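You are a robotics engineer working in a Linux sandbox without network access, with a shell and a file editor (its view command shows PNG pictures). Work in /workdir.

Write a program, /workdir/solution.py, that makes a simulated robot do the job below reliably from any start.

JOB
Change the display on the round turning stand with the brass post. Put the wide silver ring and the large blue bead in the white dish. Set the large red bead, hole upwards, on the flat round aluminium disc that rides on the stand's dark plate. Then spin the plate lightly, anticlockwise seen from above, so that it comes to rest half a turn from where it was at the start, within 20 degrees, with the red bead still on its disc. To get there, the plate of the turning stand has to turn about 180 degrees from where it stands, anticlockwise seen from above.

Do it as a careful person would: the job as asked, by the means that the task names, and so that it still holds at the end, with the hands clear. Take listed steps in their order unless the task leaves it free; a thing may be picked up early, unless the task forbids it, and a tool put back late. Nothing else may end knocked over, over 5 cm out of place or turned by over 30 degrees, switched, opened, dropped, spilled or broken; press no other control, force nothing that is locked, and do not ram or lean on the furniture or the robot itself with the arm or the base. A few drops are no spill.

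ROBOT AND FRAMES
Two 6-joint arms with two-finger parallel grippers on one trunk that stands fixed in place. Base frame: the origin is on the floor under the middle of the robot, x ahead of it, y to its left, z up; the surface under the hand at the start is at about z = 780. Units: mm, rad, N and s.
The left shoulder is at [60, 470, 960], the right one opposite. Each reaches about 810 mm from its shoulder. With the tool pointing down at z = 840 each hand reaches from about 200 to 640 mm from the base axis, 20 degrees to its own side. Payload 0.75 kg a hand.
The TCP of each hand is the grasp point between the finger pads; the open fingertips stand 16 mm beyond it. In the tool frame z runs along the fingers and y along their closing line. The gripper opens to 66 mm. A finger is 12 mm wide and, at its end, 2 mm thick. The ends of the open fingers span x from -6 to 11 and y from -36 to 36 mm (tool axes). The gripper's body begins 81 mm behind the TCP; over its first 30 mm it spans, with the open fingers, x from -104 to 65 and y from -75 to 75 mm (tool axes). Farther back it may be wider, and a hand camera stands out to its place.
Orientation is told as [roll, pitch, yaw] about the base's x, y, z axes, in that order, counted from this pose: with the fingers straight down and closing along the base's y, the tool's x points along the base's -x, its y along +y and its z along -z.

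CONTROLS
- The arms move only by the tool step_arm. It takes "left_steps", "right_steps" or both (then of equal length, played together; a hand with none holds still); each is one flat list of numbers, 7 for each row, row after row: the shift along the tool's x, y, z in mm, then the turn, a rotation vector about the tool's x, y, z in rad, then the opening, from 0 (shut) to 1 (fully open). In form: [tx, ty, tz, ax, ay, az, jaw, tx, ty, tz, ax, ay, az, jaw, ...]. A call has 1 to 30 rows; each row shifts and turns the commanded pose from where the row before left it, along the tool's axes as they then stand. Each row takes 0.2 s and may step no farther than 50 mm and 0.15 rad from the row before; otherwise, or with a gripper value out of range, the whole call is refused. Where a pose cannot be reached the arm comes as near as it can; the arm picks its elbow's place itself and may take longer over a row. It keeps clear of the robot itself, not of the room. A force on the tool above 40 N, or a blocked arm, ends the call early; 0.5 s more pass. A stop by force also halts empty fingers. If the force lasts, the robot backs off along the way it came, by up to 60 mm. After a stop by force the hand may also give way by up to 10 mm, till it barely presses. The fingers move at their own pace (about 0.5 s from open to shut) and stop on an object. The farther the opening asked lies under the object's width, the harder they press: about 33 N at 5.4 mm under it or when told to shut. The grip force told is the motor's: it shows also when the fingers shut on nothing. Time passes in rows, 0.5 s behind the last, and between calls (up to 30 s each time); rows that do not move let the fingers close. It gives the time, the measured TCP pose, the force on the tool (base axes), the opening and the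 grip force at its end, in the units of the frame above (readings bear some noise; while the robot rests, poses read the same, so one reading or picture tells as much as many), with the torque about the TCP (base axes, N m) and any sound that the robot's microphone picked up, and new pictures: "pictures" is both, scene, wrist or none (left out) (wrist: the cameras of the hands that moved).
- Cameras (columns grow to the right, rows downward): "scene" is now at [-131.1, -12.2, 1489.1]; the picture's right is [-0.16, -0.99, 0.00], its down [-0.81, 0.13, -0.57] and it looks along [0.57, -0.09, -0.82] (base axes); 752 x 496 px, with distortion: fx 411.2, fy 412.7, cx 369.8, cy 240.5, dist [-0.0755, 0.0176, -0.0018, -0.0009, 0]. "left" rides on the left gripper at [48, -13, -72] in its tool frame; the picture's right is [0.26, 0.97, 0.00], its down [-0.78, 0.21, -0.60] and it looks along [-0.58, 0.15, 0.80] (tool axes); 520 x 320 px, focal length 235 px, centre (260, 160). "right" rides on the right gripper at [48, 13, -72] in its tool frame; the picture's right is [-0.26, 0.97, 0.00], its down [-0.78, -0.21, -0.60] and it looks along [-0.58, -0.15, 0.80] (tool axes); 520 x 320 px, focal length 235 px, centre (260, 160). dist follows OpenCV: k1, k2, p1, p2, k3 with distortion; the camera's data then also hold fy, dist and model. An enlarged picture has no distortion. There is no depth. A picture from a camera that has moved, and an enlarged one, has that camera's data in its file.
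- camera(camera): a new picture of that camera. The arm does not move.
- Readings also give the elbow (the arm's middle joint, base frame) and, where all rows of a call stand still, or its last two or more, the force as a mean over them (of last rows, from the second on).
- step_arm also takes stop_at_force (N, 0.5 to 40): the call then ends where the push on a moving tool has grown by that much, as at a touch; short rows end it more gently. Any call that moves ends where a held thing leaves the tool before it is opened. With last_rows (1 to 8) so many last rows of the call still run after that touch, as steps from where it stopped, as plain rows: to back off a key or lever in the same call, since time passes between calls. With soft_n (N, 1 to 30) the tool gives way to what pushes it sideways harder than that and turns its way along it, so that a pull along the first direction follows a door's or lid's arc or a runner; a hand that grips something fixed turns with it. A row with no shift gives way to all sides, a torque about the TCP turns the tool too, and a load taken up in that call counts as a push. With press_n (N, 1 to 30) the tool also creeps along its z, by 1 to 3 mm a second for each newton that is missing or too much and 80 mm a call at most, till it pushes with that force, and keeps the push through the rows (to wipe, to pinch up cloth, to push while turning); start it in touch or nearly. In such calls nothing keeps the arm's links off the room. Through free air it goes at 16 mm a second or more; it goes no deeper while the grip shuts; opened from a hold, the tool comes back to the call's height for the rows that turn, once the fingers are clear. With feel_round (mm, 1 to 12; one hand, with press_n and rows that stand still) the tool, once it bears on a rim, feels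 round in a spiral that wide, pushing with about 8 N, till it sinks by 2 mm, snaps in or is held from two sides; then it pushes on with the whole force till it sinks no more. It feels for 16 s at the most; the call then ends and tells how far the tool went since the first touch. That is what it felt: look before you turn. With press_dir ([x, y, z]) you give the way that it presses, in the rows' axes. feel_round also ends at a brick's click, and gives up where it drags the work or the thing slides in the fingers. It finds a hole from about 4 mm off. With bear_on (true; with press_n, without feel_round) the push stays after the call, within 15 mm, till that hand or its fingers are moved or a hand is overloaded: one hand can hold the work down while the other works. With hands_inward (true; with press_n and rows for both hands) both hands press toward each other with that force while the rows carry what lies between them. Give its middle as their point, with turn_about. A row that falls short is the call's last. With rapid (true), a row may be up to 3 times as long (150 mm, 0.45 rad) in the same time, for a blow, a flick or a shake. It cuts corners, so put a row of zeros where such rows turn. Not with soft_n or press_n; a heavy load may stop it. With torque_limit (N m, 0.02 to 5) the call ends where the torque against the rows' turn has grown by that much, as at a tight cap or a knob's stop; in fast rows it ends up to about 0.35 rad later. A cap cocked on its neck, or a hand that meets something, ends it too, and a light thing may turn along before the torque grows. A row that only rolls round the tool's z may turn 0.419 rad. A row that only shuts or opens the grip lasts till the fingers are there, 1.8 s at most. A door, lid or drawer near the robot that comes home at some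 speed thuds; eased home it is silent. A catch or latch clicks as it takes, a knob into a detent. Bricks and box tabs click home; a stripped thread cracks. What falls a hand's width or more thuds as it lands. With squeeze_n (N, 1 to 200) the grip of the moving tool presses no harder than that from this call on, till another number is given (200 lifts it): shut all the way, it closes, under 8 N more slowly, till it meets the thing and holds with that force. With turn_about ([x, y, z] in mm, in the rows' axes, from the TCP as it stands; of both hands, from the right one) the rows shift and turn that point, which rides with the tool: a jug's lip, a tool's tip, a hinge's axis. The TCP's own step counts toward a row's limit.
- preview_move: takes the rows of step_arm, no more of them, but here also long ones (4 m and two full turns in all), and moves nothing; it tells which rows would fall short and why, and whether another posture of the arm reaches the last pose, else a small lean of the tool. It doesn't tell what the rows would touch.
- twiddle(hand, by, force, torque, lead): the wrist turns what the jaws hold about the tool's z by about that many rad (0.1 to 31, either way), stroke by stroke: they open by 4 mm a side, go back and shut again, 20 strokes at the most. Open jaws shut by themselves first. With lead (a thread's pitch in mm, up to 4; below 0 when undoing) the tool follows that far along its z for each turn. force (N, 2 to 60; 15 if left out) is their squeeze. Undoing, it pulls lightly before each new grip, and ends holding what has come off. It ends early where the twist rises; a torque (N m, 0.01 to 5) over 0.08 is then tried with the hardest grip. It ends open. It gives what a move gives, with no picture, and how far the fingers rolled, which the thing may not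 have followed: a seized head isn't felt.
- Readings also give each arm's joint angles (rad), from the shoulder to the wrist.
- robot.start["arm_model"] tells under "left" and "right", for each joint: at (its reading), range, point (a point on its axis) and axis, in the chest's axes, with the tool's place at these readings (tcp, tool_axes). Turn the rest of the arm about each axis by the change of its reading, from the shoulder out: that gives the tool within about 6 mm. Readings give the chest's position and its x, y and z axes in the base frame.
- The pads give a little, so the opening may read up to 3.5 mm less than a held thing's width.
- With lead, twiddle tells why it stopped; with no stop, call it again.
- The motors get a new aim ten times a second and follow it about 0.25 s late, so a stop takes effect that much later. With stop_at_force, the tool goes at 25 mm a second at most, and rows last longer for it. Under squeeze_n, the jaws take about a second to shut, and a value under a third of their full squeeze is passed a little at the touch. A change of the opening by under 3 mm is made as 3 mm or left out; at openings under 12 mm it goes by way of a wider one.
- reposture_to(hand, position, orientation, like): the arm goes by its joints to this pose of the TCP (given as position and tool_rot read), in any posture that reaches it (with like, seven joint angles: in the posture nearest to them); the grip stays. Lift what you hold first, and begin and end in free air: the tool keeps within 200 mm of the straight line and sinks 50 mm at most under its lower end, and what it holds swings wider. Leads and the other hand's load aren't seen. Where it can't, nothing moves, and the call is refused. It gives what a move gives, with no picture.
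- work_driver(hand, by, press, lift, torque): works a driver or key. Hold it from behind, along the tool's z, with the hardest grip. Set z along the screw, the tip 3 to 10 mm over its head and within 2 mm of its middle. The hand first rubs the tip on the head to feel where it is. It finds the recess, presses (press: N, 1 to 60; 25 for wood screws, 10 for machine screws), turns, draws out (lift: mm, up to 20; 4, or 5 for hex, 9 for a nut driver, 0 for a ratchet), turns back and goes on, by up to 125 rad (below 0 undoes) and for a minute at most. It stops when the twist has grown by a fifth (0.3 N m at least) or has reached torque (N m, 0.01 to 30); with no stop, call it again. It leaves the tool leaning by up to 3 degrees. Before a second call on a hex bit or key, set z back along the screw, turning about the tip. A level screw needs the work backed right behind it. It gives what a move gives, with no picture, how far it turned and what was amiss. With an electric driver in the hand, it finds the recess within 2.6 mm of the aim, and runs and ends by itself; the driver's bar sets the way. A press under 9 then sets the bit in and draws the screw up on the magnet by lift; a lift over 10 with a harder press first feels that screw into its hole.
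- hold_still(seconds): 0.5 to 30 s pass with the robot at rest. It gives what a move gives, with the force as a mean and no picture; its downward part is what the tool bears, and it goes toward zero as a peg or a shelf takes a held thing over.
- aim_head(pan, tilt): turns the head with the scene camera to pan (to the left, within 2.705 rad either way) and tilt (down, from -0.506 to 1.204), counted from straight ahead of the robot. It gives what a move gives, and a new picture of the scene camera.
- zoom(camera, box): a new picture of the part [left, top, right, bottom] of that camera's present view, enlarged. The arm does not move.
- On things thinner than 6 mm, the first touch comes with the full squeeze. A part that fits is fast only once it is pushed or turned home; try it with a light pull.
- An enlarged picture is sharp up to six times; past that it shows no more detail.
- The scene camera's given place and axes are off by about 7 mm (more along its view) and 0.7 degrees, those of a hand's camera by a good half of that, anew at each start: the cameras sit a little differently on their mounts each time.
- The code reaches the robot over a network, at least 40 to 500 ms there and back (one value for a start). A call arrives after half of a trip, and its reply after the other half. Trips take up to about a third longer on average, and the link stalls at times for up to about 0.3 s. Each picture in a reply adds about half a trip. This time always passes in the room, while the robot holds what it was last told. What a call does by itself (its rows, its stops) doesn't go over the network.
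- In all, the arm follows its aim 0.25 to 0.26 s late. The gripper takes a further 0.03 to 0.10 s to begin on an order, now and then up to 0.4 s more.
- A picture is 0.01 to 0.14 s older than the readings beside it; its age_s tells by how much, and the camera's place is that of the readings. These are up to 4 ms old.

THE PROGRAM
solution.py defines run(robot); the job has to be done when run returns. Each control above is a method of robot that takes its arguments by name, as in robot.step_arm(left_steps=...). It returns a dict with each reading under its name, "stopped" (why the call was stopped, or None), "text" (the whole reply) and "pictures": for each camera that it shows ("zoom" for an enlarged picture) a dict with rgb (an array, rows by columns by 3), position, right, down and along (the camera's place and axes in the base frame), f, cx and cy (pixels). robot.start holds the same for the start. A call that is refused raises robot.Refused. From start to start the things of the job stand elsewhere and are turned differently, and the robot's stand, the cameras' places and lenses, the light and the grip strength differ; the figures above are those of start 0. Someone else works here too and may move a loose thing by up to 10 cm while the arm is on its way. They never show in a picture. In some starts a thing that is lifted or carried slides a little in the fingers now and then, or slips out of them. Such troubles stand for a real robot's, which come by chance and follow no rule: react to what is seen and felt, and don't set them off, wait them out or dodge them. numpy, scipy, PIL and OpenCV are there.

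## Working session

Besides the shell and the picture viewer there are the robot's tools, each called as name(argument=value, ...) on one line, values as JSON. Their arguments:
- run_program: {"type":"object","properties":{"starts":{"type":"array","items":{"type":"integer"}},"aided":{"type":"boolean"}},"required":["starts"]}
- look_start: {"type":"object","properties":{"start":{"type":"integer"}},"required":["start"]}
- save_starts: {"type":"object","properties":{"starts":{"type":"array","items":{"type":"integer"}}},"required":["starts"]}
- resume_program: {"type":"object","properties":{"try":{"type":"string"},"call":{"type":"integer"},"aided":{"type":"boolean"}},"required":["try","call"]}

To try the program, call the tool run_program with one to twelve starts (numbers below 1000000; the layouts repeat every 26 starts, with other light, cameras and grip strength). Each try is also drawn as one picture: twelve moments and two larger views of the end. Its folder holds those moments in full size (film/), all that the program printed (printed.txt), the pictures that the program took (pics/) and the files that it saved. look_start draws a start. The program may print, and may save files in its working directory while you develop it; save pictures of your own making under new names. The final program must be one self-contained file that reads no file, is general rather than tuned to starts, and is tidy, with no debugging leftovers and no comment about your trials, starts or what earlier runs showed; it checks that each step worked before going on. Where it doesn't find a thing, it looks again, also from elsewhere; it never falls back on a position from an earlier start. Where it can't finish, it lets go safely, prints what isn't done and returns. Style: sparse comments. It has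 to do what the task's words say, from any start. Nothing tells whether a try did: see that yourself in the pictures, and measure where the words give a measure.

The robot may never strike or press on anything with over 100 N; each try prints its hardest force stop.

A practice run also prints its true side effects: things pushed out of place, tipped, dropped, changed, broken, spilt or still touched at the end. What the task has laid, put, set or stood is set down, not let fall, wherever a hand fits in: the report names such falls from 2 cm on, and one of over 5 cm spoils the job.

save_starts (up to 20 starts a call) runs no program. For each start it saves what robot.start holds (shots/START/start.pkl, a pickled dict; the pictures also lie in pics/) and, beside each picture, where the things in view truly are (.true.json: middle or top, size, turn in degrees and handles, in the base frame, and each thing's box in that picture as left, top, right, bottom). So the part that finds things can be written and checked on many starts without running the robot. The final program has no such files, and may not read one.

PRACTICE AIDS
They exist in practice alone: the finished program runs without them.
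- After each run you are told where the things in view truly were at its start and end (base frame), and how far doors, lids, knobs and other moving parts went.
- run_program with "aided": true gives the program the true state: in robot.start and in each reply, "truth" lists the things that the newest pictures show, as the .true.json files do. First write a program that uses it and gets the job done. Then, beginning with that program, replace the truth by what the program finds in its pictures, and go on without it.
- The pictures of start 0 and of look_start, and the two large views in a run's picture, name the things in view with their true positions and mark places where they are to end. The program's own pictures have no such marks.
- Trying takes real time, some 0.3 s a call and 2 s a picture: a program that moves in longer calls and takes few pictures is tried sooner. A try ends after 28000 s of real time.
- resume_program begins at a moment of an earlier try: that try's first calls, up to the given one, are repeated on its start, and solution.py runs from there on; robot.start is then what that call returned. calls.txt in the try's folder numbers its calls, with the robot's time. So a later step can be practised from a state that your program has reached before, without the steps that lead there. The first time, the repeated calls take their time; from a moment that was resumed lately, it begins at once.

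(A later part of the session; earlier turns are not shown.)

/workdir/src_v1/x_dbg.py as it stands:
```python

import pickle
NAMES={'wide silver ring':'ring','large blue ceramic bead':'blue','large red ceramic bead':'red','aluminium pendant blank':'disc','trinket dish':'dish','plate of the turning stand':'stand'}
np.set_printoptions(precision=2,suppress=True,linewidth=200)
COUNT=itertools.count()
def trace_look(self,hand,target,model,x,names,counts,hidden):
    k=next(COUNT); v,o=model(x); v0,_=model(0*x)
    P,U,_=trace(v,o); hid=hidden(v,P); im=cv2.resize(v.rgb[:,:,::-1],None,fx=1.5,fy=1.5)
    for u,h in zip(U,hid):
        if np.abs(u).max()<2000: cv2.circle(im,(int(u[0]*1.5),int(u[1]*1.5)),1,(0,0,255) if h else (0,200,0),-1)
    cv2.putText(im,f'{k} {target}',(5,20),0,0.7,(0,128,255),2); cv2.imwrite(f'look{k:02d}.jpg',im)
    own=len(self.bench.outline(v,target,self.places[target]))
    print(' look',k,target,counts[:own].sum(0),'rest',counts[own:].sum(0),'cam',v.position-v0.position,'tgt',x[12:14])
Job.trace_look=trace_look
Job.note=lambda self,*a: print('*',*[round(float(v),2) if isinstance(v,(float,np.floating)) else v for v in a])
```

```bash
cd /workdir && tail -3 src/x_dbg.py && wc -l src/*.py && cat show.sh build.py
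```

```text
def run(robot):
    _run(Spy(robot))
    print('.'+' \n'*700+'.')
   83 src/a_head.py
  236 src/b_vision.py
  230 src/c_hand.py
  134 src/d_bench.py
  106 src/e_plan.py
  275 src/f_job.py
   26 src/x_aid.py
   49 src/x_dbg.py
   16 src/x_exp.py
   24 src/x_flick.py
   30 src/x_id.py
   42 src/x_knob.py
   23 src/x_rim.py
 1274 total
#!/bin/bash
# usage: show.sh NNN [pattern] [width]
for d in runs/$1_start*; do echo "== $d"; grep -E "${2:-^(\*|!|SEEN|TRUE|Looking|While|Stopped|UNF|Trace|Not|Done|  File|[A-Za-z.]*Error)|FAILED}" $d/printed.txt | sed 's/  */ /g; s/\[ /[/g' | cut -c1-${3:-260}; done
import sys
parts=['a_head','b_vision','c_hand']+sys.argv[1:]
open('solution.py','w').write(''.join(open(f'src/{p}.py').read() for p in parts).rstrip()+'\n')
```

```bash
cd /workdir && cat src/a_head.py src/b_vision.py
```

```text
"""Change the display on the turning stand, then spin its plate half a turn."""
import collections
import itertools

import cv2
import numpy as np
from scipy.spatial.transform import Rotation

TABLE_Z, PLATE_Z, DISH_RIM_Z, DISH_FLOOR_Z = 780.0, 812.0, 804.0, 788.0
FELT_R, POST_R, KNOB_R, KNOB_LOW, KNOB_TOP = 70.3, 5.0, 12.0, 881.0, 905.0
RADIUS = {"stand": 75.0, "dish": 55.0, "disc": 19.0, "ring": 14.0, "blue": 9.0, "red": 9.0}
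HALF = {"disc": 1.5, "ring": 3.0, "blue": 7.0, "red": 7.0}
WORDS = {"stand": "the turning stand", "dish": "the white dish", "disc": "the aluminium disc",
         "ring": "the silver ring", "blue": "the blue bead", "red": "the red bead"}
CLUTTER_BEHIND, CLUTTER_Z = 152.0, 872.0

OPEN = {"ring": 40.0, "blue": 31.0, "red": 31.0}
GAP = {"ring": 0.0, "blue": 2.0, "red": 2.0}
HELD = {"ring": (23.5, 31.0), "blue": (11.0, 20.5), "red": (11.0, 20.5)}
STEEP = {"ring": 14.0, "blue": 6.0, "red": 6.0}
PITCHES = (-0.3, -0.15, 0.0, 0.15, 0.3, 0.45, 0.6, 0.75)
APPROACH, CARRY_Z, OVER_Z = 55.0, 836.0, 935.0
TWIRL, EARLY_RELEASE = 0.449, 0.12
TURN, TURN_TOLERANCE = np.pi, np.radians(14)
HEAD_POSES = ((0.0, 0.95), (0.25, 1.05), (-0.25, 0.85))

TIP, TIP_HALF, WRIST_BACK, REACH = np.array([4.0, 0.0, 16.0]), 5.08, 216.0, 578.0
UP = np.array([0.0, 0.0, 1.0])
DOWNWARD = np.diag([-1.0, 1.0, -1.0])
JOINTS = [0, 1, 3, 4, 5, 6]

WARM, GREY = np.array([1.0, 0.0, -0.8]), np.array([0.33, 0.34, 0.33])
BLUE, RED, PALE = np.array([-1.0, 0.2, 0.8]), np.array([1.0, -1.0, 0.0]), np.array([-0.3, 0.0, 1.0])

# Seen from above, a thing has more of its colour at the first radius than at the others.
PATTERNS = {"stand": (-WARM, 65, 73), "dish": (PALE, 50, 61), "disc": (GREY, 16, 22), "red": (RED, 5, 14),
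            "blue": (BLUE, 5, 14), "ring": (3 * GREY, 11, 7.7, 14.2)}


class Unfinished(Exception):
    """The job cannot go on."""


class Setback(Exception):
    """A step went wrong; look again and repeat it."""


def rot(vector):
    return cv2.Rodrigues(np.asarray(vector, float))[0]


def rotvec(matrix):
    return Rotation.from_matrix(matrix).as_rotvec()


def norm(v):
    return np.linalg.norm(v, axis=-1)


def apart(a, b):
    return norm(a[..., :2] - b[..., :2])


def unit(v):
    return v / np.maximum(norm(v), 1e-9)[..., None]


def at(point, z):
    return np.array([point[0], point[1], z], float)


def heading(angle):
    return np.stack([np.cos(angle), np.sin(angle), np.zeros_like(angle)], -1)


def bearing(v):
    return float(np.arctan2(v[1], v[0]))


def wrap(angle):
    return (angle + np.pi) % (2 * np.pi) - np.pi


# ---------------------------------------------------------------- pictures

class View:
    """A picture with its camera; the columns of `axes` are right, down and along."""

    def __init__(self, picture, position=None, axes=None):
        self.picture = picture
        self.rgb = picture["rgb"]
        self.position = np.array(picture["position"], float) if position is None else position
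        self.axes = np.column_stack([picture[k] for k in ("right", "down", "along")]) if axes is None else axes
        self.focal = np.array([picture["f"], picture.get("fy", picture["f"])])
        self.centre = np.array([picture["cx"], picture["cy"]])
        self.size = np.array(self.rgb.shape[1::-1])

    def moved(self, change, pivot):
        turn = rot(change[3:6])
        return View(self.picture, pivot + change[:3] + turn @ (self.position - pivot), turn @ self.axes)

    def project(self, points):
        local = (np.asarray(points, float) - self.position) @ self.axes
        xy = local[..., :2] / np.maximum(local[..., 2:], 1e-3)
        if self.picture.get("dist") is not None:
            k1, k2, p1, p2, k3 = self.picture["dist"]
            x, y = xy[..., 0], xy[..., 1]
            r2 = np.minimum(x * x + y * y, 2.5)
            gain = 1 + r2 * (k1 + r2 * (k2 + r2 * k3))
            xy = np.stack([x * gain + 2 * p1 * x * y + p2 * (r2 + 2 * x * x),
                           y * gain + 2 * p2 * x * y + p1 * (r2 + 2 * y * y)], -1)
        return self.centre + self.focal * xy

    def holds(self, pixels, margin=2.0):
        return np.all((pixels > margin) & (pixels < self.size - margin), axis=-1)

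    def scale(self, point):
        return self.focal[0] / max((point - self.position) @ self.axes[:, 2], 1.0)

    def colours(self, pixels):
        if "smooth" not in self.picture:
            self.picture["smooth"] = cv2.GaussianBlur(self.rgb.astype(np.float32), (0, 0), 0.8)
        grid = np.clip(np.atleast_2d(pixels) - 0.5, -9, 9999).astype(np.float32)
        flat = grid.reshape(-1, grid.shape[-2], 2)
        seen = cv2.remap(self.picture["smooth"], flat, None, cv2.INTER_LINEAR, borderMode=cv2.BORDER_REPLICATE)
        return seen.reshape(pixels.shape[:-1] + (3,))

    def plan(self, middle, half, step):
        """The picture laid on the level plane through `middle`: points, colours, visibility."""
        half = np.broadcast_to(half, 2)
        xs, ys = (np.arange(-h, h + step / 2, step) for h in half)
        points = middle + np.stack(np.broadcast_arrays(xs[:, None], ys[None], 0.0), -1)
        pixels = self.project(points)
        return points, self.colours(pixels), self.holds(pixels)


class Eye:
    """A camera at rest, with its whole view and the close-ups taken so far."""

    def __init__(self, robot, camera, wide, hidden):
        self.robot, self.camera, self.wide, self.hidden, self.close_ups = robot, camera, wide, hidden, []

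    def close(self, point, radius):
        for view in self.close_ups:
            if view.holds(view.project(point), radius * view.scale(point)):
                return view
        half = self.wide.size / 2 / np.clip(2.4 / self.wide.scale(point), 1.1, 6)
        middle = np.clip(self.wide.project(point), half, self.wide.size - half)
        reply = self.robot.zoom(camera=self.camera, box=[float(v) for v in np.r_[middle - half, middle + half]])
        self.close_ups.append(View(reply["pictures"]["zoom"], self.wide.position, self.wide.axes))
        return self.close_ups[-1]


# An outline is (points, tangents, colour weights, width). With no width it is an edge that has more of the
# colour on its left; else it is the middle of a band that has more of it than both sides.

def circle(middle, radius, colour, count=60, normal=UP, width=0.0):
    first = unit(np.cross(normal, [0.13, 0.99, 0.07]))
    second = np.cross(normal, first)
    angle = np.linspace(0, 2 * np.pi, count, endpoint=False)[:, None]
    return (middle + radius * (first * np.cos(angle) + second * np.sin(angle)),
            second * np.cos(angle) - first * np.sin(angle), colour, width)


def line(start, end, colour, count):
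    share = np.linspace(0, 1, count + 2)[1:-1, None]
    return start + share * (end - start), np.tile(unit(end - start), (count, 1)), colour, 0.0


def bead_outline(view, middle, colour):
    toward = view.position - middle
    sine = RADIUS["red"] / norm(toward)
    points, *rest = circle(toward * sine ** 2, RADIUS["red"] * np.sqrt(1 - sine ** 2), colour, 48, unit(toward))
    points[:, 2] = np.clip(points[:, 2], -HALF["red"] - 0.3, HALF["red"] + 0.3)
    return [(middle + points, *rest)]


def shaft_outline(view, middle, radius, low, high, count):
    toward = at(view.position - middle, 0)
    swing = np.arccos(min(radius / norm(toward), 0.99))
    one, other = (middle + radius * heading(bearing(toward) + s) for s in (swing, -swing))
    return [line(at(one, low), at(one, high), WARM, count), line(at(other, high), at(other, low), WARM, count)]


def stand_outline(view, middle):
    return ([circle(at(middle, PLATE_Z), FELT_R, -WARM, 112)]
            + shaft_outline(view, middle, POST_R, PLATE_Z + 3, KNOB_LOW, 16)
            + shaft_outline(view, middle, KNOB_R, KNOB_LOW + 1, KNOB_TOP - 1, 6))


def behind_post(view, points, middle, margin=1.5):
    """Which of these points the post or its knob hides."""
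    hidden = np.zeros(len(points), bool)
    ray = points - view.position
    for radius, low, high in ((POST_R, PLATE_Z, KNOB_LOW), (KNOB_R, KNOB_LOW, KNOB_TOP)):
        share = (ray[:, :2] @ (middle - view.position)[:2]) / np.maximum(norm(ray[:, :2]) ** 2, 1e-6)
        drop = np.minimum(ray[:, 2], -1e-6)
        share = np.clip(share, (high + margin - view.position[2]) / drop, (low - margin - view.position[2]) / drop)
        near = norm((view.position + share[:, None] * ray - middle)[:, :2]) < radius + margin
        own = (norm((points - middle)[:, :2]) < radius + 0.5) & (points[:, 2] >= low)
        hidden |= near & (share > 0) & (share < 1) & ~own
    return hidden


def trace(view, outlines):
    """The outlines' points, their pixels and their outward directions in the picture."""
    points, tangents = (np.concatenate([o[i] for o in outlines]) for i in (0, 1))
    pixels = view.project(points)
    along = unit(view.project(points + 0.05 * tangents) - pixels)
    return points, pixels, np.stack([-along[:, 1], along[:, 0]], -1)


def contrast(view, outlines, pixels, outward, blur=1.0):
    """How strongly the picture shows the outlines at these pixels."""
    weights = np.concatenate([np.tile(o[2], (len(o[0]), 1)) for o in outlines])
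    taps = np.concatenate([np.tile(np.array([-0.17, 0.17, -0.55, 0.55]) * o[3] * view.scale(o[0].mean(axis=0)) if o[3]
                                   else [-blur, -blur, blur, blur], (len(o[0]), 1)) for o in outlines])
    seen = [np.sum(view.colours(pixels + tap[:, None] * outward) * weights, -1) for tap in taps.T]
    return (seen[0] + seen[1] - seen[2] - seen[3]) / 2


def find_edges(view, outlines, pixels, outward, reach):
    """Offset and contrast of the best edge across each outline point."""
    offsets = np.arange(-np.ceil(reach), np.ceil(reach) + 0.01, 0.5)
    fall = contrast(view, outlines, pixels + offsets[:, None, None] * outward, outward).T
    rows = np.arange(len(pixels))
    best = np.argmax((fall * np.exp(-0.5 * (offsets / reach) ** 2))[:, 1:-1], axis=1) + 1
    before, peak, after = (fall[rows, best + i] for i in (-1, 0, 1))
    shift = np.clip(0.5 * (before - after) / np.minimum(before - 2 * peak + after, -1e-6), -1.5, 1.5)
    return offsets[best] + 0.5 * shift, peak


def fit(model, spread, reach, hidden=None, start=None):
    """Fit model(x) -> (view, outlines) to the picture's edges; x has a normal prior about zero.

    Returns x, its covariance and, for each outline, how many points agree and how many are in view.
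    """
    spread = np.asarray(spread, float)
    x = np.zeros(len(spread)) if start is None else np.array(start, float)
    for reach_now in (reach, 0.7 * reach, 0.5 * reach, 3.0, 2.0, 2.0):
        reach_now = max(reach_now, 2.0)
        view, outlines = model(x)
        points, pixels, outward = trace(view, outlines)
        used = view.holds(pixels, 3)
        if hidden is not None:
            used &= ~hidden(view, points)
        offset, strength = find_edges(view, outlines, pixels, outward, reach_now)
        trust = used * np.clip((strength - 3) / 12, 0, 1)
        slopes = np.stack([np.sum((trace(*model(x + 0.01 * s))[1] - pixels) * outward, 1) / 0.01
                           for s in np.diag(spread)], 1)
        step = np.zeros(len(x))
        for _ in range(6):
            weight = trust / (1 + ((offset - slopes @ step) / (0.3 * reach_now)) ** 2) ** 1.5
            information = slopes.T @ (slopes * weight[:, None]) + np.eye(len(x))
            step = np.linalg.solve(information, slopes.T @ (weight * offset) - x / spread)
        x = x + step * spread
    agrees = (trust > 0.3) & (np.abs(offset - slopes @ step) < 1.9)
    cuts = np.cumsum([len(o[0]) for o in outlines])[:-1]
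    counts = np.array([[a.sum(), u.sum()] for a, u in zip(np.split(agrees, cuts), np.split(used, cuts))])
    return x, np.linalg.inv(information) * np.outer(spread, spread), counts


def best_shift(view, outlines, reach, step, hidden=None, blur=2.5):
    """The shift in pixels that best lays the outlines on the picture's edges."""
    points, pixels, outward = trace(view, outlines)
    span = np.arange(-reach, reach + 0.1, step)
    shifts = np.stack(np.meshgrid(span, span), -1).reshape(-1, 2)
    trial = pixels + shifts[:, None]
    fall = contrast(view, outlines, trial, outward, blur)
    used = view.holds(trial, 3)
    if hidden is not None:
        used &= ~hidden(view, points)
    score = np.sum(np.tanh(fall / 35) * used, axis=1) * np.exp(-0.1 * (norm(shifts) / reach) ** 2)
    return shifts[np.argmax(score)]


def hole_direction(view, middle):
    """The direction of the dark spot on a red bead, or None if none shows."""
    toward = unit(view.position - middle)
    grid = np.stack(np.meshgrid(*[np.arange(-0.96, 0.97, 0.04)] * 2), -1).reshape(-1, 2)
    grid = grid[norm(grid) < 0.95]
    across = unit(np.cross(UP + 1e-3, toward))
    ways = grid @ [across, np.cross(toward, across)] + np.sqrt(1 - norm(grid) ** 2)[:, None] * toward
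    spots = middle + HALF["red"] * ways
    around = np.array([circle(spot, 2.8, None, 8, way)[0] for spot, way in zip(spots, ways)])
    shade = view.colours(view.project(spots))[:, 0] / (view.colours(view.project(around))[..., 0].min(axis=1) + 1)
    return ways[np.argmin(shade)] if shade.min() < 0.75 else None


# ---------------------------------------------------------------- the hand's shape, about its fingertips

def hand_distance(points, opening, lens):
    """Rough distance from points (tool axes, from the middle of the fingertips) to the hand."""
    x, y, back = points[..., 0], np.abs(points[..., 1]) - opening / 2, -points[..., 2]

    def outside(*excess):
        excess = np.stack(excess, -1)
        return norm(np.maximum(excess, 0)) + np.minimum(excess.max(-1), 0)

    rise = np.clip(back, 0, 70)
    finger = outside(0.93 * (np.abs(x) - 5.5 - 0.39 * rise),
                     np.maximum(0.11 * rise - y, 0.9 * (y - 2 - np.minimum(0.48 * rise, 29))), -back)
    rail = outside(np.abs(x + 2) - 38, np.abs(points[..., 1]) - 75, 97 - back)
    block = outside(np.abs(x + 70) - 36, np.abs(points[..., 1]) - 26, 97 - back)
    camera = norm(points - (lens + [5, 0, -7])) - 14
    return np.minimum(np.minimum(finger, rail), np.minimum(block, camera)), finger


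def finger_outline(opening):
    outlines = []
    for side in (-1, 1):
        corners = np.array([[9.4, 14.3, -25], [5.06, 1.62, 0], [5.08, 0, 0], [-5.08, 0, 0], [-18.7, 3.95, -35]])
        corners = (corners + [0, opening / 2 - 0.12, 0]) * [1, side, 1]
        for i, count in ((0, 20), (2, 14), (3, 20)):
            ends = corners[i:i + 2][::side]
            outlines.append(line(ends[0], ends[1], -GREY, count))
    return outlines
```

```bash
cd /workdir && cat src/c_hand.py src/d_bench.py
```

```text
# ---------------------------------------------------------------- arms
# A pose is (x, y, z, pitch, roll, side): the middle of the fingertips, the hand's lean toward its
# camera and across that, and the compass angle at which the camera sits.

def attitude(pose):
    return rot(UP * pose[5]) @ rot([0, pose[3], 0]) @ rot([pose[4], 0, 0]) @ np.diag([1.0, -1.0, -1.0])


def backed(pose, distance):
    return pose - np.r_[attitude(pose)[:, 2] * distance, 0, 0, 0]


def at_height(pose, height):
    return np.r_[pose[:2], height, pose[3:]]


def raised(pose, height):
    return at_height(pose, max(height, pose[2]))


def lifted(pose, distance):
    return pose + np.r_[UP * distance, 0, 0, 0]


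def between(start, end, step=20.0, turn=0.11):
    count = max(norm(end[:3] - start[:3]) / step, norm(end[3:] - start[3:]) / turn, 1)
    return list(np.linspace(start, end, int(np.ceil(count)) + 1)[1:])


class Chain:
    def __init__(self, model, chest):
        self.zero, self.limits = np.array(model["at"])[JOINTS], np.array(model["range"])[JOINTS]
        self.points, self.axes = np.array(model["point"])[JOINTS] + chest, unit(np.array(model["axis"])[JOINTS])
        self.tcp, self.tool = np.array(model["tcp"]) + chest, rot(rotvec(np.array(model["tool_axes"]).T))

    def forward(self, joints):
        turn, shift, points, axes = np.eye(3), np.zeros(3), [], []
        for axis, point, angle in zip(self.axes, self.points, joints - self.zero):
            points.append(turn @ point + shift)
            axes.append(turn @ axis)
            step = rot(axis * angle)
            shift, turn = shift + turn @ (point - step @ point), turn @ step
        tcp = turn @ self.tcp + shift
        return tcp, turn @ self.tool, np.vstack([np.cross(axes, tcp - points).T, 200 * np.transpose(axes)])

    def inverse(self, tcp, tool, joints):
        for _ in range(40):
            place, turn, slopes = self.forward(joints)
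            miss = np.r_[tcp - place, 200 * cv2.Rodrigues(tool @ turn.T)[0][:, 0]]
            if norm(miss) < 0.005:
                return joints
            step = np.linalg.solve(slopes.T @ slopes + np.eye(6), slopes.T @ miss)
            joints = joints + step * min(1, 0.3 / np.abs(step).max())
        return None


class Hand:
    """An arm whose true pose is estimated: joint offsets, a shift of its base and one of its fingertips."""

    def __init__(self, robot, name):
        self.robot, self.name, self.sign = robot, name, 1 if name == "left" else -1
        self.chain = Chain(robot.start["arm_model"][name], np.array(robot.start["chest position"]))
        self.shoulder = self.chain.points[1]
        self.sag, self.slack = np.array([0, 3, 1, 1, 2, 0]) / 1000, np.array([3, 18, 6, 3, 4, 4]) / 1000
        along, right = unit(np.array([-0.5773, 0.1535 * self.sign, 0.802])), np.array([0.257 * self.sign, 0.9664, 0])
        self.lens = np.array([48.0, -13.0 * self.sign, -71.7]) - TIP
        self.lens_axes = np.column_stack([right, np.cross(along, right), along])
        self.jaw, self.held, self.lens_known = 66.0, None, False
        self.forget()
        self.read(robot.start)
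        self.command = self.joints

    def forget(self):
        self.errors, self.sightings = np.zeros(12), 0
        self.doubt = np.diag(np.r_[0.02, 0.03, 0.04, 0.05, 0.05, 0.04, 11, 11, 5, 1, 1, 1] ** 2)

    def read(self, reply):
        tool = Rotation.from_euler("xyz", reply[self.name + "_tool_rot"]).as_matrix() @ DOWNWARD
        coarse = np.array(reply[self.name + "_joint angles"])[JOINTS]
        slopes = self.chain.forward(coarse)
        miss = np.r_[reply[self.name + "_position"] - slopes[0], 200 * rotvec(tool @ slopes[1].T)]
        self.joints = coarse + np.linalg.solve(slopes[2].T @ slopes[2] + 400 * np.eye(6), slopes[2].T @ miss)
        self.opening = reply[self.name + "_opening"]

    def frame(self, errors=None):
        errors = self.errors if errors is None else errors
        tcp, tool, _ = self.chain.forward(self.joints + errors[:6])
        return tcp + errors[6:9] + tool @ (TIP + errors[9:]), tool

    def pose(self):
        tip, tool = self.frame()
        side, pitch, roll = Rotation.from_matrix(tool @ np.diag([1.0, -1.0, -1.0])).as_euler("ZYX")
        guess = np.pi + self.sign * (self.joints[5] - self.joints[0])
        return np.r_[tip, pitch, roll, guess + wrap(side - guess)]

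    def joints_for(self, pose, seed=None, margin=0.0):
        """The joint readings that bring the fingertips to this pose, clear of limits and singular postures."""
        if seed is None:
            waist = -self.sign * bearing(pose[:3] - self.shoulder)
            seed = np.array([waist, 0.5, 1.3, 0.0, 1.3, waist + self.sign * (pose[5] - np.pi)])
        tool = attitude(pose)
        tcp = pose[:3] - self.errors[6:9] - tool @ (TIP + self.errors[9:])
        joints = self.chain.inverse(tcp, tool, seed + self.errors[:6])
        if joints is None:
            return None
        joints = joints - self.errors[:6]
        room = np.minimum(joints - self.chain.limits[:, 0], self.chain.limits[:, 1] - joints)
        return joints if min(room.min(), joints[2] - 0.3, joints[4] - 0.03) > margin else None

    def follows(self, poses, margin):
        joints = None
        for pose in poses:
            joints = self.joints_for(pose, joints, margin)
            if joints is None:
                return False
        return True

    def home_side(self, point):
        return bearing(self.shoulder - point) % (2 * np.pi)

    def stretch(self, pose):
        return norm(backed(pose, WRIST_BACK)[:3] - self.errors[6:9] - self.shoulder)

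    def step(self, rows, **options):
        reply = self.robot.step_arm(**{self.name + "_steps": [float(v) for row in rows for v in row]}, **options)
        self.read(reply)
        if reply["stopped"]:
            self.command = self.joints - self.sag
            raise Setback("a move was stopped: %s" % reply["stopped"])
        return reply

    def rows_to(self, command):
        (start, tool, _), (end, goal, _) = self.chain.forward(self.command), self.chain.forward(command)
        turn = rotvec(tool.T @ goal)
        count = int(max(norm(end - start) / 48, norm(turn) / 0.145)) + 1
        self.command = command
        return [np.r_[(tool @ rot(turn * i / count)).T @ (end - start) / count, turn / count, self.jaw / 66]
                for i in range(count)]

    def move(self, *poses, step=20.0, free=True):
        """Follow straight lines through the poses, leading each joint by its friction."""
        path, goals = [self.pose()], [self.joints]
        for pose in poses:
            path += between(path[-1], pose, step)
        for pose in path[1:]:
            goals.append(self.joints_for(pose, goals[-1]))
            if goals[-1] is None:
                raise Setback("a pose is out of reach")
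        last, ways, rows = self.joints, np.zeros(6), []
        for goal in goals[1:]:
            going = np.abs(goal - last) > 0.0012
            ways, last = np.where(going, np.sign(goal - last), ways), np.where(going, goal, last)
            rows += self.rows_to(last - self.sag + ways * self.slack)
        rows += [np.r_[np.zeros(6), self.jaw / 66]] * 2 + self.rows_to(last - self.sag)
        for begin in range(0, len(rows), 30):
            self.step(rows[begin:begin + 30])
        miss = np.clip(self.joints - last, -0.01, 0.01) * np.abs(ways) * free
        self.sag = self.sag + miss * [0.2, 0.45, 0.25, 0.15, 0.15, 0.15]
        self.slack = self.slack - miss * ways * [0.05, 0.35, 0.1, 0.02, 0.02, 0.02]
        travel = np.abs(np.diff(goals, axis=0)).sum()
        self.doubt = self.doubt + np.diag(np.r_[[0.0007] * 6, [0.2] * 3, 0, 0, 0] ** 2) * (0.1 + min(travel, 3))

    def settle(self, pose, within=1.2):
        for _ in range(4):
            self.move(pose, step=10.0)
            if norm(self.pose()[:3] - pose[:3]) < within:
                break

    def lower(self, pose):
        """Go down until something bears the hand; returns how far above the pose that is."""
        for depth in (4, 7, 10, 14):
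            self.move(lifted(pose, -depth), step=6.0, free=False)
            height = self.pose()[2] - pose[2]
            if height + depth > 3.2:
                return height
        raise Setback("nothing bears the hand")

    def roll(self, turns):
        """Quick turns of the wrist, each (angle anticlockwise from above, opening)."""
        self.step([[0, 0, 0, 0, 0, -angle, width / 66] for angle, width in turns], rapid=True)
        self.jaw = turns[-1][1]
        self.command = self.command + np.r_[np.zeros(5), self.sign * sum(angle for angle, _ in turns)]

    def correct_height(self, change):
        slopes = np.array([self.frame(self.errors + 1e-4 * e)[0][2] - self.frame()[0][2] for e in np.eye(12)]) / 1e-4
        gain = self.doubt @ slopes / (slopes @ self.doubt @ slopes + 0.5)
        self.errors, self.doubt = self.errors + gain * change, self.doubt - np.outer(gain, slopes @ self.doubt)

    def wait(self, rows, **options):
        return self.step([np.r_[np.zeros(6), self.jaw / 66]] * rows, **options)

    def set_jaw(self, width, **options):
        self.jaw = width
        return self.wait(2, **options)

    def snap(self):
        return self.wait(1, pictures="wrist")["pictures"][self.name]

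    def holds(self, name):
        return HELD[name][0] < self.opening < HELD[name][1]

    def view(self, picture, errors=None):
        tip, tool = self.frame(errors)
        return View(picture, tip + tool @ self.lens, tool @ self.lens_axes)

    def hides(self, view, points):
        """Which of these points the fingers hide from the hand's camera."""
        rays = (points - view.position) @ view.axes @ self.lens_axes.T
        depths = np.array([0.0, -4, -10, -18, -30, -45, -60]) - self.lens[2]
        passing = self.lens + rays[:, None] * np.minimum(depths / np.maximum(rays[:, 2:], 1e-3), 1)[..., None]
        hidden = hand_distance(passing, self.opening, self.lens)[1].min(axis=1) < 1.2
        if self.held:
            hidden |= norm(np.cross(unit(rays), [0, 0, -3] - self.lens)) < RADIUS[self.held] + 3
        return hidden

    def find_lens(self):
        """Place the camera on the hand by the outline of the fingertips."""
        self.set_jaw(46.0)
        picture = self.robot.zoom(camera=self.name, box=[150, 50, 370, 185])["pictures"]["zoom"]
        view, outlines, origin = View(picture, self.lens, self.lens_axes), finger_outline(self.opening), np.zeros(3)
        shift = -view.axes[:, :2] @ best_shift(view, outlines, 72, 3, blur=4) / view.scale(origin)
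        change, _, counts = fit(lambda x: (view.moved(x, origin), outlines), [4, 4, 4, 0.005, 0.005, 0.005], 12,
                                start=np.r_[shift, 0, 0, 0])
        self.lens_known = counts[:, 0].sum() > max(0.75 * counts[:, 1].sum(), 50) and counts[:, 0].min() > 2
        if self.lens_known:
            found = view.moved(change, origin)
            self.lens, self.lens_axes = found.position, found.axes
        return self.lens_known




# ---------------------------------------------------------------- the bench and the things on it

class Bench:
    """Where the things are: the middles of the small ones, of the plate's top and of the dish's rim."""

    def __init__(self):
        self.places, self.hole = {}, UP

    def near(self, points, name, reach):
        return apart(points, self.places[name]) < reach if name in self.places else np.zeros(points.shape[:-1], bool)

    def resting(self, name, points):
        """The middle of this thing if it lay over these points."""
        if name not in HALF:
            height = np.full(points.shape[:-1], PLATE_Z if name == "stand" else DISH_RIM_Z)
        else:
            height = np.where(self.near(points, "stand", RADIUS["stand"] - 2), PLATE_Z, TABLE_Z)
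            height = np.where(self.near(points, "dish", RADIUS["dish"] - 5), DISH_FLOOR_Z, height)
            height = height + HALF[name] + 2 * HALF["disc"] * (self.near(points, "disc", 17) & (name != "disc"))
        return np.concatenate([points[..., :2], height[..., None]], -1)

    def outline(self, view, name, place):
        if name == "stand":
            return stand_outline(view, place)
        if name == "dish":
            return [circle(place, RADIUS[name], PALE, 96)]
        if name == "ring":
            return [circle(place + 0.8 * UP, RADIUS[name] - HALF[name], GREY, 48, width=2 * HALF[name])]
        if name == "disc":
            return [circle(place + HALF[name] * UP, RADIUS[name], GREY, 48)]
        return bead_outline(view, place, PATTERNS[name][0])

    def covered(self, view, points):
        """Which of these points the stand's post or a bead hides."""
        hidden = np.zeros(len(points), bool)
        for name, place in self.places.items():
            if name == "stand":
                hidden |= behind_post(view, points, place)
            elif name in ("blue", "red"):
                rays, toward = points - view.position, place - view.position
                hidden |= ((norm(np.cross(unit(rays), toward)) < RADIUS[name] + 1) & (norm(rays) > norm(toward))
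                           & (norm(points - place) > RADIUS[name] + 4))
        return hidden

    def guesses(self, view, name, middle, half):
        """The few places on the level of `middle` where the picture looks most like this thing."""
        (colour, *radii), step = PATTERNS[name], 1.0 if name in HALF else 2.5
        points, colours, seen = view.plan(middle, np.add(half, max(radii)), step)
        seen &= ~self.covered(view, points.reshape(-1, 3)).reshape(seen.shape)
        level, score, count = np.where(seen, colours @ colour, np.nan), 0, 4
        for way in heading(np.radians(np.arange(0, 360, 15))):
            inner, *outer = (np.roll(level, np.rint(-r * way[:2] / step).astype(int), (0, 1)) for r in radii)
            likeness = np.tanh((inner - outer) / 40).mean(axis=0)
            score, count = score + np.nan_to_num(likeness), count + np.isfinite(likeness)
        places = self.resting(name, points)
        valid = np.all(np.abs(points - middle)[..., :2] <= half, -1) & (np.abs(places[..., 2] - middle[2]) < 4)
        for other in ("disc", "red", "blue") if name == "ring" else ():
            valid &= ~self.near(points, other, 16)
        score = score / count * valid
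        for _ in range(3):
            best = np.unravel_index(np.argmax(score), score.shape)
            if score[best] > 0.37:
                yield places[best]
            score[apart(points, points[best]) < RADIUS[name]] = 0

    def confirm(self, eye, name, guess):
        """Note the thing's exact place if a close-up shows its outline near the guess."""
        view = eye.close(guess, RADIUS[name] + 5)

        def model(x):
            seen_by = View(view.picture, view.position + x[2] * (guess - view.position), view.axes)
            return seen_by, self.outline(seen_by, name, guess + at(x, 0))

        x, _, counts = fit(model, [4, 4, 0.012], 10, eye.hidden)
        agree, visible = counts.sum(axis=0)
        if agree < max(0.6 * visible, 20):
            return False
        if name == "red":
            hole = hole_direction(view, guess + at(x, 0))
            if hole is None and visible < 46:
                return False
            # A hole that does not show lies across the view.
            self.hole = unit(np.cross(UP, view.position - guess)) if hole is None else hole
        self.places[name] = self.resting(name, guess + at(x, 0))
        return True

    def find(self, eye, name):
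        """Seek a thing on the plate, in the dish and on the table."""
        for base, ground in (("stand", PLATE_Z), ("dish", DISH_FLOOR_Z)):
            if name in HALF and base in self.places and eye.wide.holds(eye.wide.project(self.places[base])):
                middle, half = at(self.places[base], ground + HALF[name]), RADIUS[base]
                if any(self.confirm(eye, name, g) for g in self.guesses(eye.close(middle, half), name, middle, half)):
                    return True
        near, far = 160.0, self.places["stand"][0] + CLUTTER_BEHIND if "stand" in self.places else 650.0
        middle = np.array([(near + far) / 2, 0.0, 0.0])
        middle = at(middle, TABLE_Z + HALF[name]) if name in HALF else self.resting(name, middle)
        return any(self.confirm(eye, name, g) for g in self.guesses(eye.wide, name, middle, ((far - near) / 2, 420)))

    def find_missing(self, eye):
        for name in self.missing():
            self.find(eye, name)

    def missing(self):
        return [name for name in PATTERNS if name not in self.places]

    def lying(self, name):
        return name == "red" and abs(self.hole[2]) < np.cos(0.5)

    def in_place(self, name):
        base, reach = ("disc", 10) if name == "red" else ("dish", 42)
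        return name in self.places and self.near(self.places[name], base, reach) and not self.lying(name)

    def obstacles(self, *without):
        """Points to keep away from, and by how much."""
        stand = self.places["stand"]
        parts = [(line(stand, at(stand, KNOB_LOW), None, 11)[0], POST_R + 4)]
        parts += [(circle(at(stand, z), KNOB_R, None, 12)[0], 4) for z in (KNOB_LOW, KNOB_TOP - 12, KNOB_TOP)]
        parts += [(circle(stand - 12 * UP, r, None, 64)[0], 0) for r in (RADIUS["stand"] + 2, 55)]
        parts += [(line(np.array([x, -400, z]), np.array([x, 400, z]), None, 50)[0], 4)
                  for x, z in zip(stand[0] + CLUTTER_BEHIND + np.array([0, 22, 22]), (815, 845, CLUTTER_Z))]
        for name, place in self.places.items():
            if name == "dish":
                parts += [(circle(place - depth * UP, r, None, 48)[0], 2) for depth, r in ((0, 54), (9, 45))]
            elif name in ("ring", "disc") and name not in without:
                parts.append((circle(place, RADIUS[name] - HALF[name], None, 28)[0], HALF[name] + 0.5))
            elif name in HALF and name not in without:
                parts.append((place[None], RADIUS[name] + 1))
        return np.concatenate([p for p, _ in parts]), np.concatenate([np.full(len(p), r) for p, r in parts])

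    def gap(self, point, *without):
        """How far this point lies from the edge of the nearest thing."""
        return min([apart(point, p) - RADIUS[n] for n, p in self.places.items() if n not in without] + [100.0])
```

```bash
cd /workdir && cat src/e_plan.py; cat src/x_dbg.py
```

```text
# ---------------------------------------------------------------- planning

Transfer = collections.namedtuple("Transfer", "merit hand name take base spot leave")


def grip_pose(name, middle, pitch, side):
    """The pose that takes a thing between the fingertips, their lower corners just over its ground."""
    above = HALF[name] - GAP[name] - TIP_HALF * abs(np.sin(pitch))
    aside = above * np.tan(pitch) + (8 - HALF[name]) * np.sin(pitch)
    return np.r_[middle - above * UP - aside * heading(side), pitch, 0, side]


def room(hand, poses, opening, obstacles):
    """The least room that the hand has in these poses."""
    points, margins = obstacles
    poses = np.array(poses)
    close = apart(points[:, None], poses[:, :3]).min(axis=1) < 170
    if not close.any():
        return 100.0
    local = np.array([(points[close] - pose[:3]) @ attitude(pose) for pose in poses])
    return float((hand_distance(local, opening, hand.lens)[0] - margins[close]).min())


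def grips(hand, name, middle, obstacles, pitches, sides=None):
    """For each pitch, the best (merit, pose) that takes or leaves the thing at this place."""
    home, best = hand.home_side(middle), {}
    turns = np.radians(np.arange(-150, 151, 15)) if sides is None else wrap(np.array(sides) - home)
    for pitch, turn in itertools.product(pitches, turns):
        pose = grip_pose(name, middle, pitch, home + turn)
        way = [pose, lifted(pose, 22), backed(pose, 30), backed(pose, APPROACH)]
        stretch = max(hand.stretch(p) for p in way)
        if stretch > REACH or abs(turn) > 2.7:
            continue
        space = room(hand, way, OPEN[name], obstacles)
        merit = min(space, 7) - 0.4 * abs(turn) - 0.04 * max(stretch - 540, 0) - STEEP[name] * (pitch - 0.1) ** 2
        if space > 0 and merit > best.get(pitch, (-np.inf,))[0] and hand.follows([pose, way[-1]], 0.12):
            best[pitch] = merit, pose
    return best


def route(hand, start, goal, obstacles, low, opening, carrying):
    """Poses that lead round the post from start to goal, not under the height `low` on the way; or None."""
    first, last = raised(start, low), raised(goal, low)
    mean, post, detours = (first + last) / 2, obstacles[0][0], [[]]
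    for angle, reach, like in itertools.product(np.radians(np.arange(0, 360, 30)), (80, 130), (first, mean, last)):
        detours.append([np.r_[at(post + reach * heading(angle), mean[2]), like[3:]]])
    if not carrying:
        detours += [[raised(mean, OVER_Z)], [raised(first, OVER_Z), raised(last, OVER_Z)]]
    wanted = min(min(room(hand, [p], opening, obstacles) for p in (first, last)) + 1, 14)
    best, best_merit = None, -np.inf
    for way in sorted(([first] + detour + [last] for detour in detours), key=length):
        if wanted - 0.01 * length(way) < best_merit + 0.3:
            break
        poses = [p for a, b in zip(way, way[1:]) for p in between(a, b, 12.0)]
        if max(hand.stretch(p) for p in poses) < REACH + 12:
            space = min(room(hand, poses, opening, obstacles), wanted)
            merit = space - 0.01 * length(way)
            if space > min(wanted - 3, 2) and merit > best_merit and hand.follows(poses, 0.06):
                best, best_merit = way + [goal], merit
    return best


def length(way):
    return norm(np.diff(way, axis=0)[:, :3]).sum()


def transfers(bench, hand, name):
    """The ways in which this hand can bring a thing to its goal, or at least nearer to it."""
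    place, stand = bench.places[name], bench.places["stand"]
    if bench.lying(name):
        goals = [("stand", place)]
    elif name == "red":
        goals = [("disc", bench.places["disc"])]
    else:
        goals = [("dish", bench.places["dish"] + (27.5 - RADIUS[name]) * heading(a))
                 for a in np.radians(np.arange(0, 360, 45))]
    relays = [stand + 118 * heading(a) for a in np.radians(np.arange(105, 256, 25))]
    relays = [("stand", spot) for spot in relays if spot[0] > 255 and bench.gap(spot) > 28]
    pitches, sides = PITCHES, None
    if bench.lying(name):
        pitches, sides = (-0.45,) + PITCHES, bearing(bench.hole) + np.array([0, np.pi])
    takes = grips(hand, name, place, bench.obstacles(name), pitches, sides)
    for index, (base, spot) in enumerate(goals + relays if takes else []):
        spot = bench.resting(name, spot)
        crowding = max(RADIUS[name] + 8 - bench.gap(spot, name, "stand", "dish", "disc"), 0)
        leaves = grips(hand, name, spot, bench.obstacles(name, base), pitches)
        for (one, take), (other, leave) in itertools.product(takes.values(), leaves.values()):
            merit = min(one, other) + 0.1 * (one + other) - crowding
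            if index >= len(goals):
                merit -= 5 + 0.02 * apart(spot, goals[0][1]) + 10 * (place[2] < PLATE_Z)
            if bench.lying(name):
                upright = abs((attitude(leave) @ attitude(take).T @ bench.hole)[2])
                yield Transfer(merit - 20 * np.arccos(min(upright, 1)), hand, name, take, base, spot, leave)
            elif take[3] == leave[3]:
                yield Transfer(merit, hand, name, take, base, spot, leave)


def plan(bench, hands, names):
    options = [option for hand in hands for name in names for option in transfers(bench, hand, name)]
    for option in sorted(options, key=lambda option: -option.merit)[:40]:
        if route(option.hand, lifted(option.take, 22), lifted(option.leave, 16), bench.obstacles(option.name),
                 CARRY_Z, OPEN[option.name], True):
            return option
    raise Setback("no hand can move " + WORDS[names[0]])


import pickle
NAMES={'wide silver ring':'ring','large blue ceramic bead':'blue','large red ceramic bead':'red','aluminium pendant blank':'disc','trinket dish':'dish','plate of the turning stand':'stand'}
np.set_printoptions(precision=1,suppress=True,linewidth=220)
COUNT=itertools.count(); LAST={}; TRUTH={}
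class Spy:
    def __init__(s,r): s.r=r; s.start=r.start; s.Refused=r.Refused; s.calls=0
    def __getattr__(s,k):
        def f(**a):
            o=getattr(s.r,k)(**a); s.calls+=1; s.clock=o.get('clock',0)
            TRUTH.update({NAMES[t['name']]:t for t in o.get('truth',[]) if t['name'] in NAMES})
            if o.get('stopped'): print('! stopped call',s.calls,o['stopped'],'|',o['text'][:300].replace('\n',' '))
            elif k=='step_arm' and ('thud' in o['text'] or 'sound' in o['text'].lower()): print('! sound',s.calls,[l for l in o['text'].split('\n') if 'thud' in l or 'sound' in l.lower()])
            return o
        return f
def wrapped(owner,name,after):
    old=getattr(owner,name) if not isinstance(owner,dict) else owner[name]
    def f(*a,**k):
        r=old(*a,**k); after(r,*a,**k); return r
    owner.__setitem__(name,f) if isinstance(owner,dict) else setattr(owner,name,f)
wrapped(globals(),'fit',lambda r,model,spread,reach,hidden=None,start=None: LAST.update(r=r,model=model,hidden=hidden))
_look=Job.look
def look(self,hand,target,leeway=8.0):
    tip=hand.frame()[0]; p=self.places[target]; r=_look(self,hand,target,leeway); k=next(COUNT)
    x,_,counts=LAST['r']; own=5 if target=='stand' else 1
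    print(' look',k,hand.name[0],target,'OK' if r else 'FAILED',counts[:own].sum(0),'rest',counts[own:].sum(0),'tip',hand.frame()[0]-tip,'tgt',x[12:14],'call',self.robot.calls)
    return r
Job.look=look
def surveyed(r,job):
    out=[]
    for n,p in job.places.items():
        if n in TRUTH:
            t=np.array(TRUTH[n]['centre']); d=(p-t)[:2]
            if n=='stand': d0=d
            else: d=d-d0
            out.append(f"{n} {t.astype(int)} e{d}"+(f" tilt {TRUTH[n]['tilt']}" if TRUTH[n].get('tilt') else ''))
        else: out.append(f"{n} {p}")
    print('SEEN',*out,'hole %.0f'%np.degrees(np.arccos(min(1,abs(job.bench.hole[2])))),'turned %.1f'%np.degrees(job.turned),TRUTH.get('stand',{}).get('now'),'missing',job.bench.missing(),'call',job.robot.calls,'t',int(job.robot.clock))
wrapped(Job,'survey',surveyed)
wrapped(Bench,'find_missing',lambda r,b,eye: print('* missing after',eye.camera,b.missing()) if b.missing() else None)
wrapped(globals(),'plan',lambda o,*a: print('* plan',o.name,o.hand.name,'%.1f'%o.merit,o.take[:3],'p',o.take[3],int(np.degrees(o.take[5])),o.base,o.leave[:3],'p',o.leave[3],int(np.degrees(o.leave[5]))))
wrapped(Hand,'lower',lambda h,hand,pose: print(' lower %.1f'%h,(hand.pose()-pose)[:2]))
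wrapped(Hand,'set_jaw',lambda r,hand,w,**k: print(' closed',hand.opening) if w==0 else None)
wrapped(Hand,'find_lens',lambda r,hand: print(' lens' if r else '! lens FAILED',hand.name,hand.lens,LAST['r'][2].sum(0)))
_run=run
def run(robot):
    _run(Spy(robot))
    print('.'+' \n'*700+'.')
```

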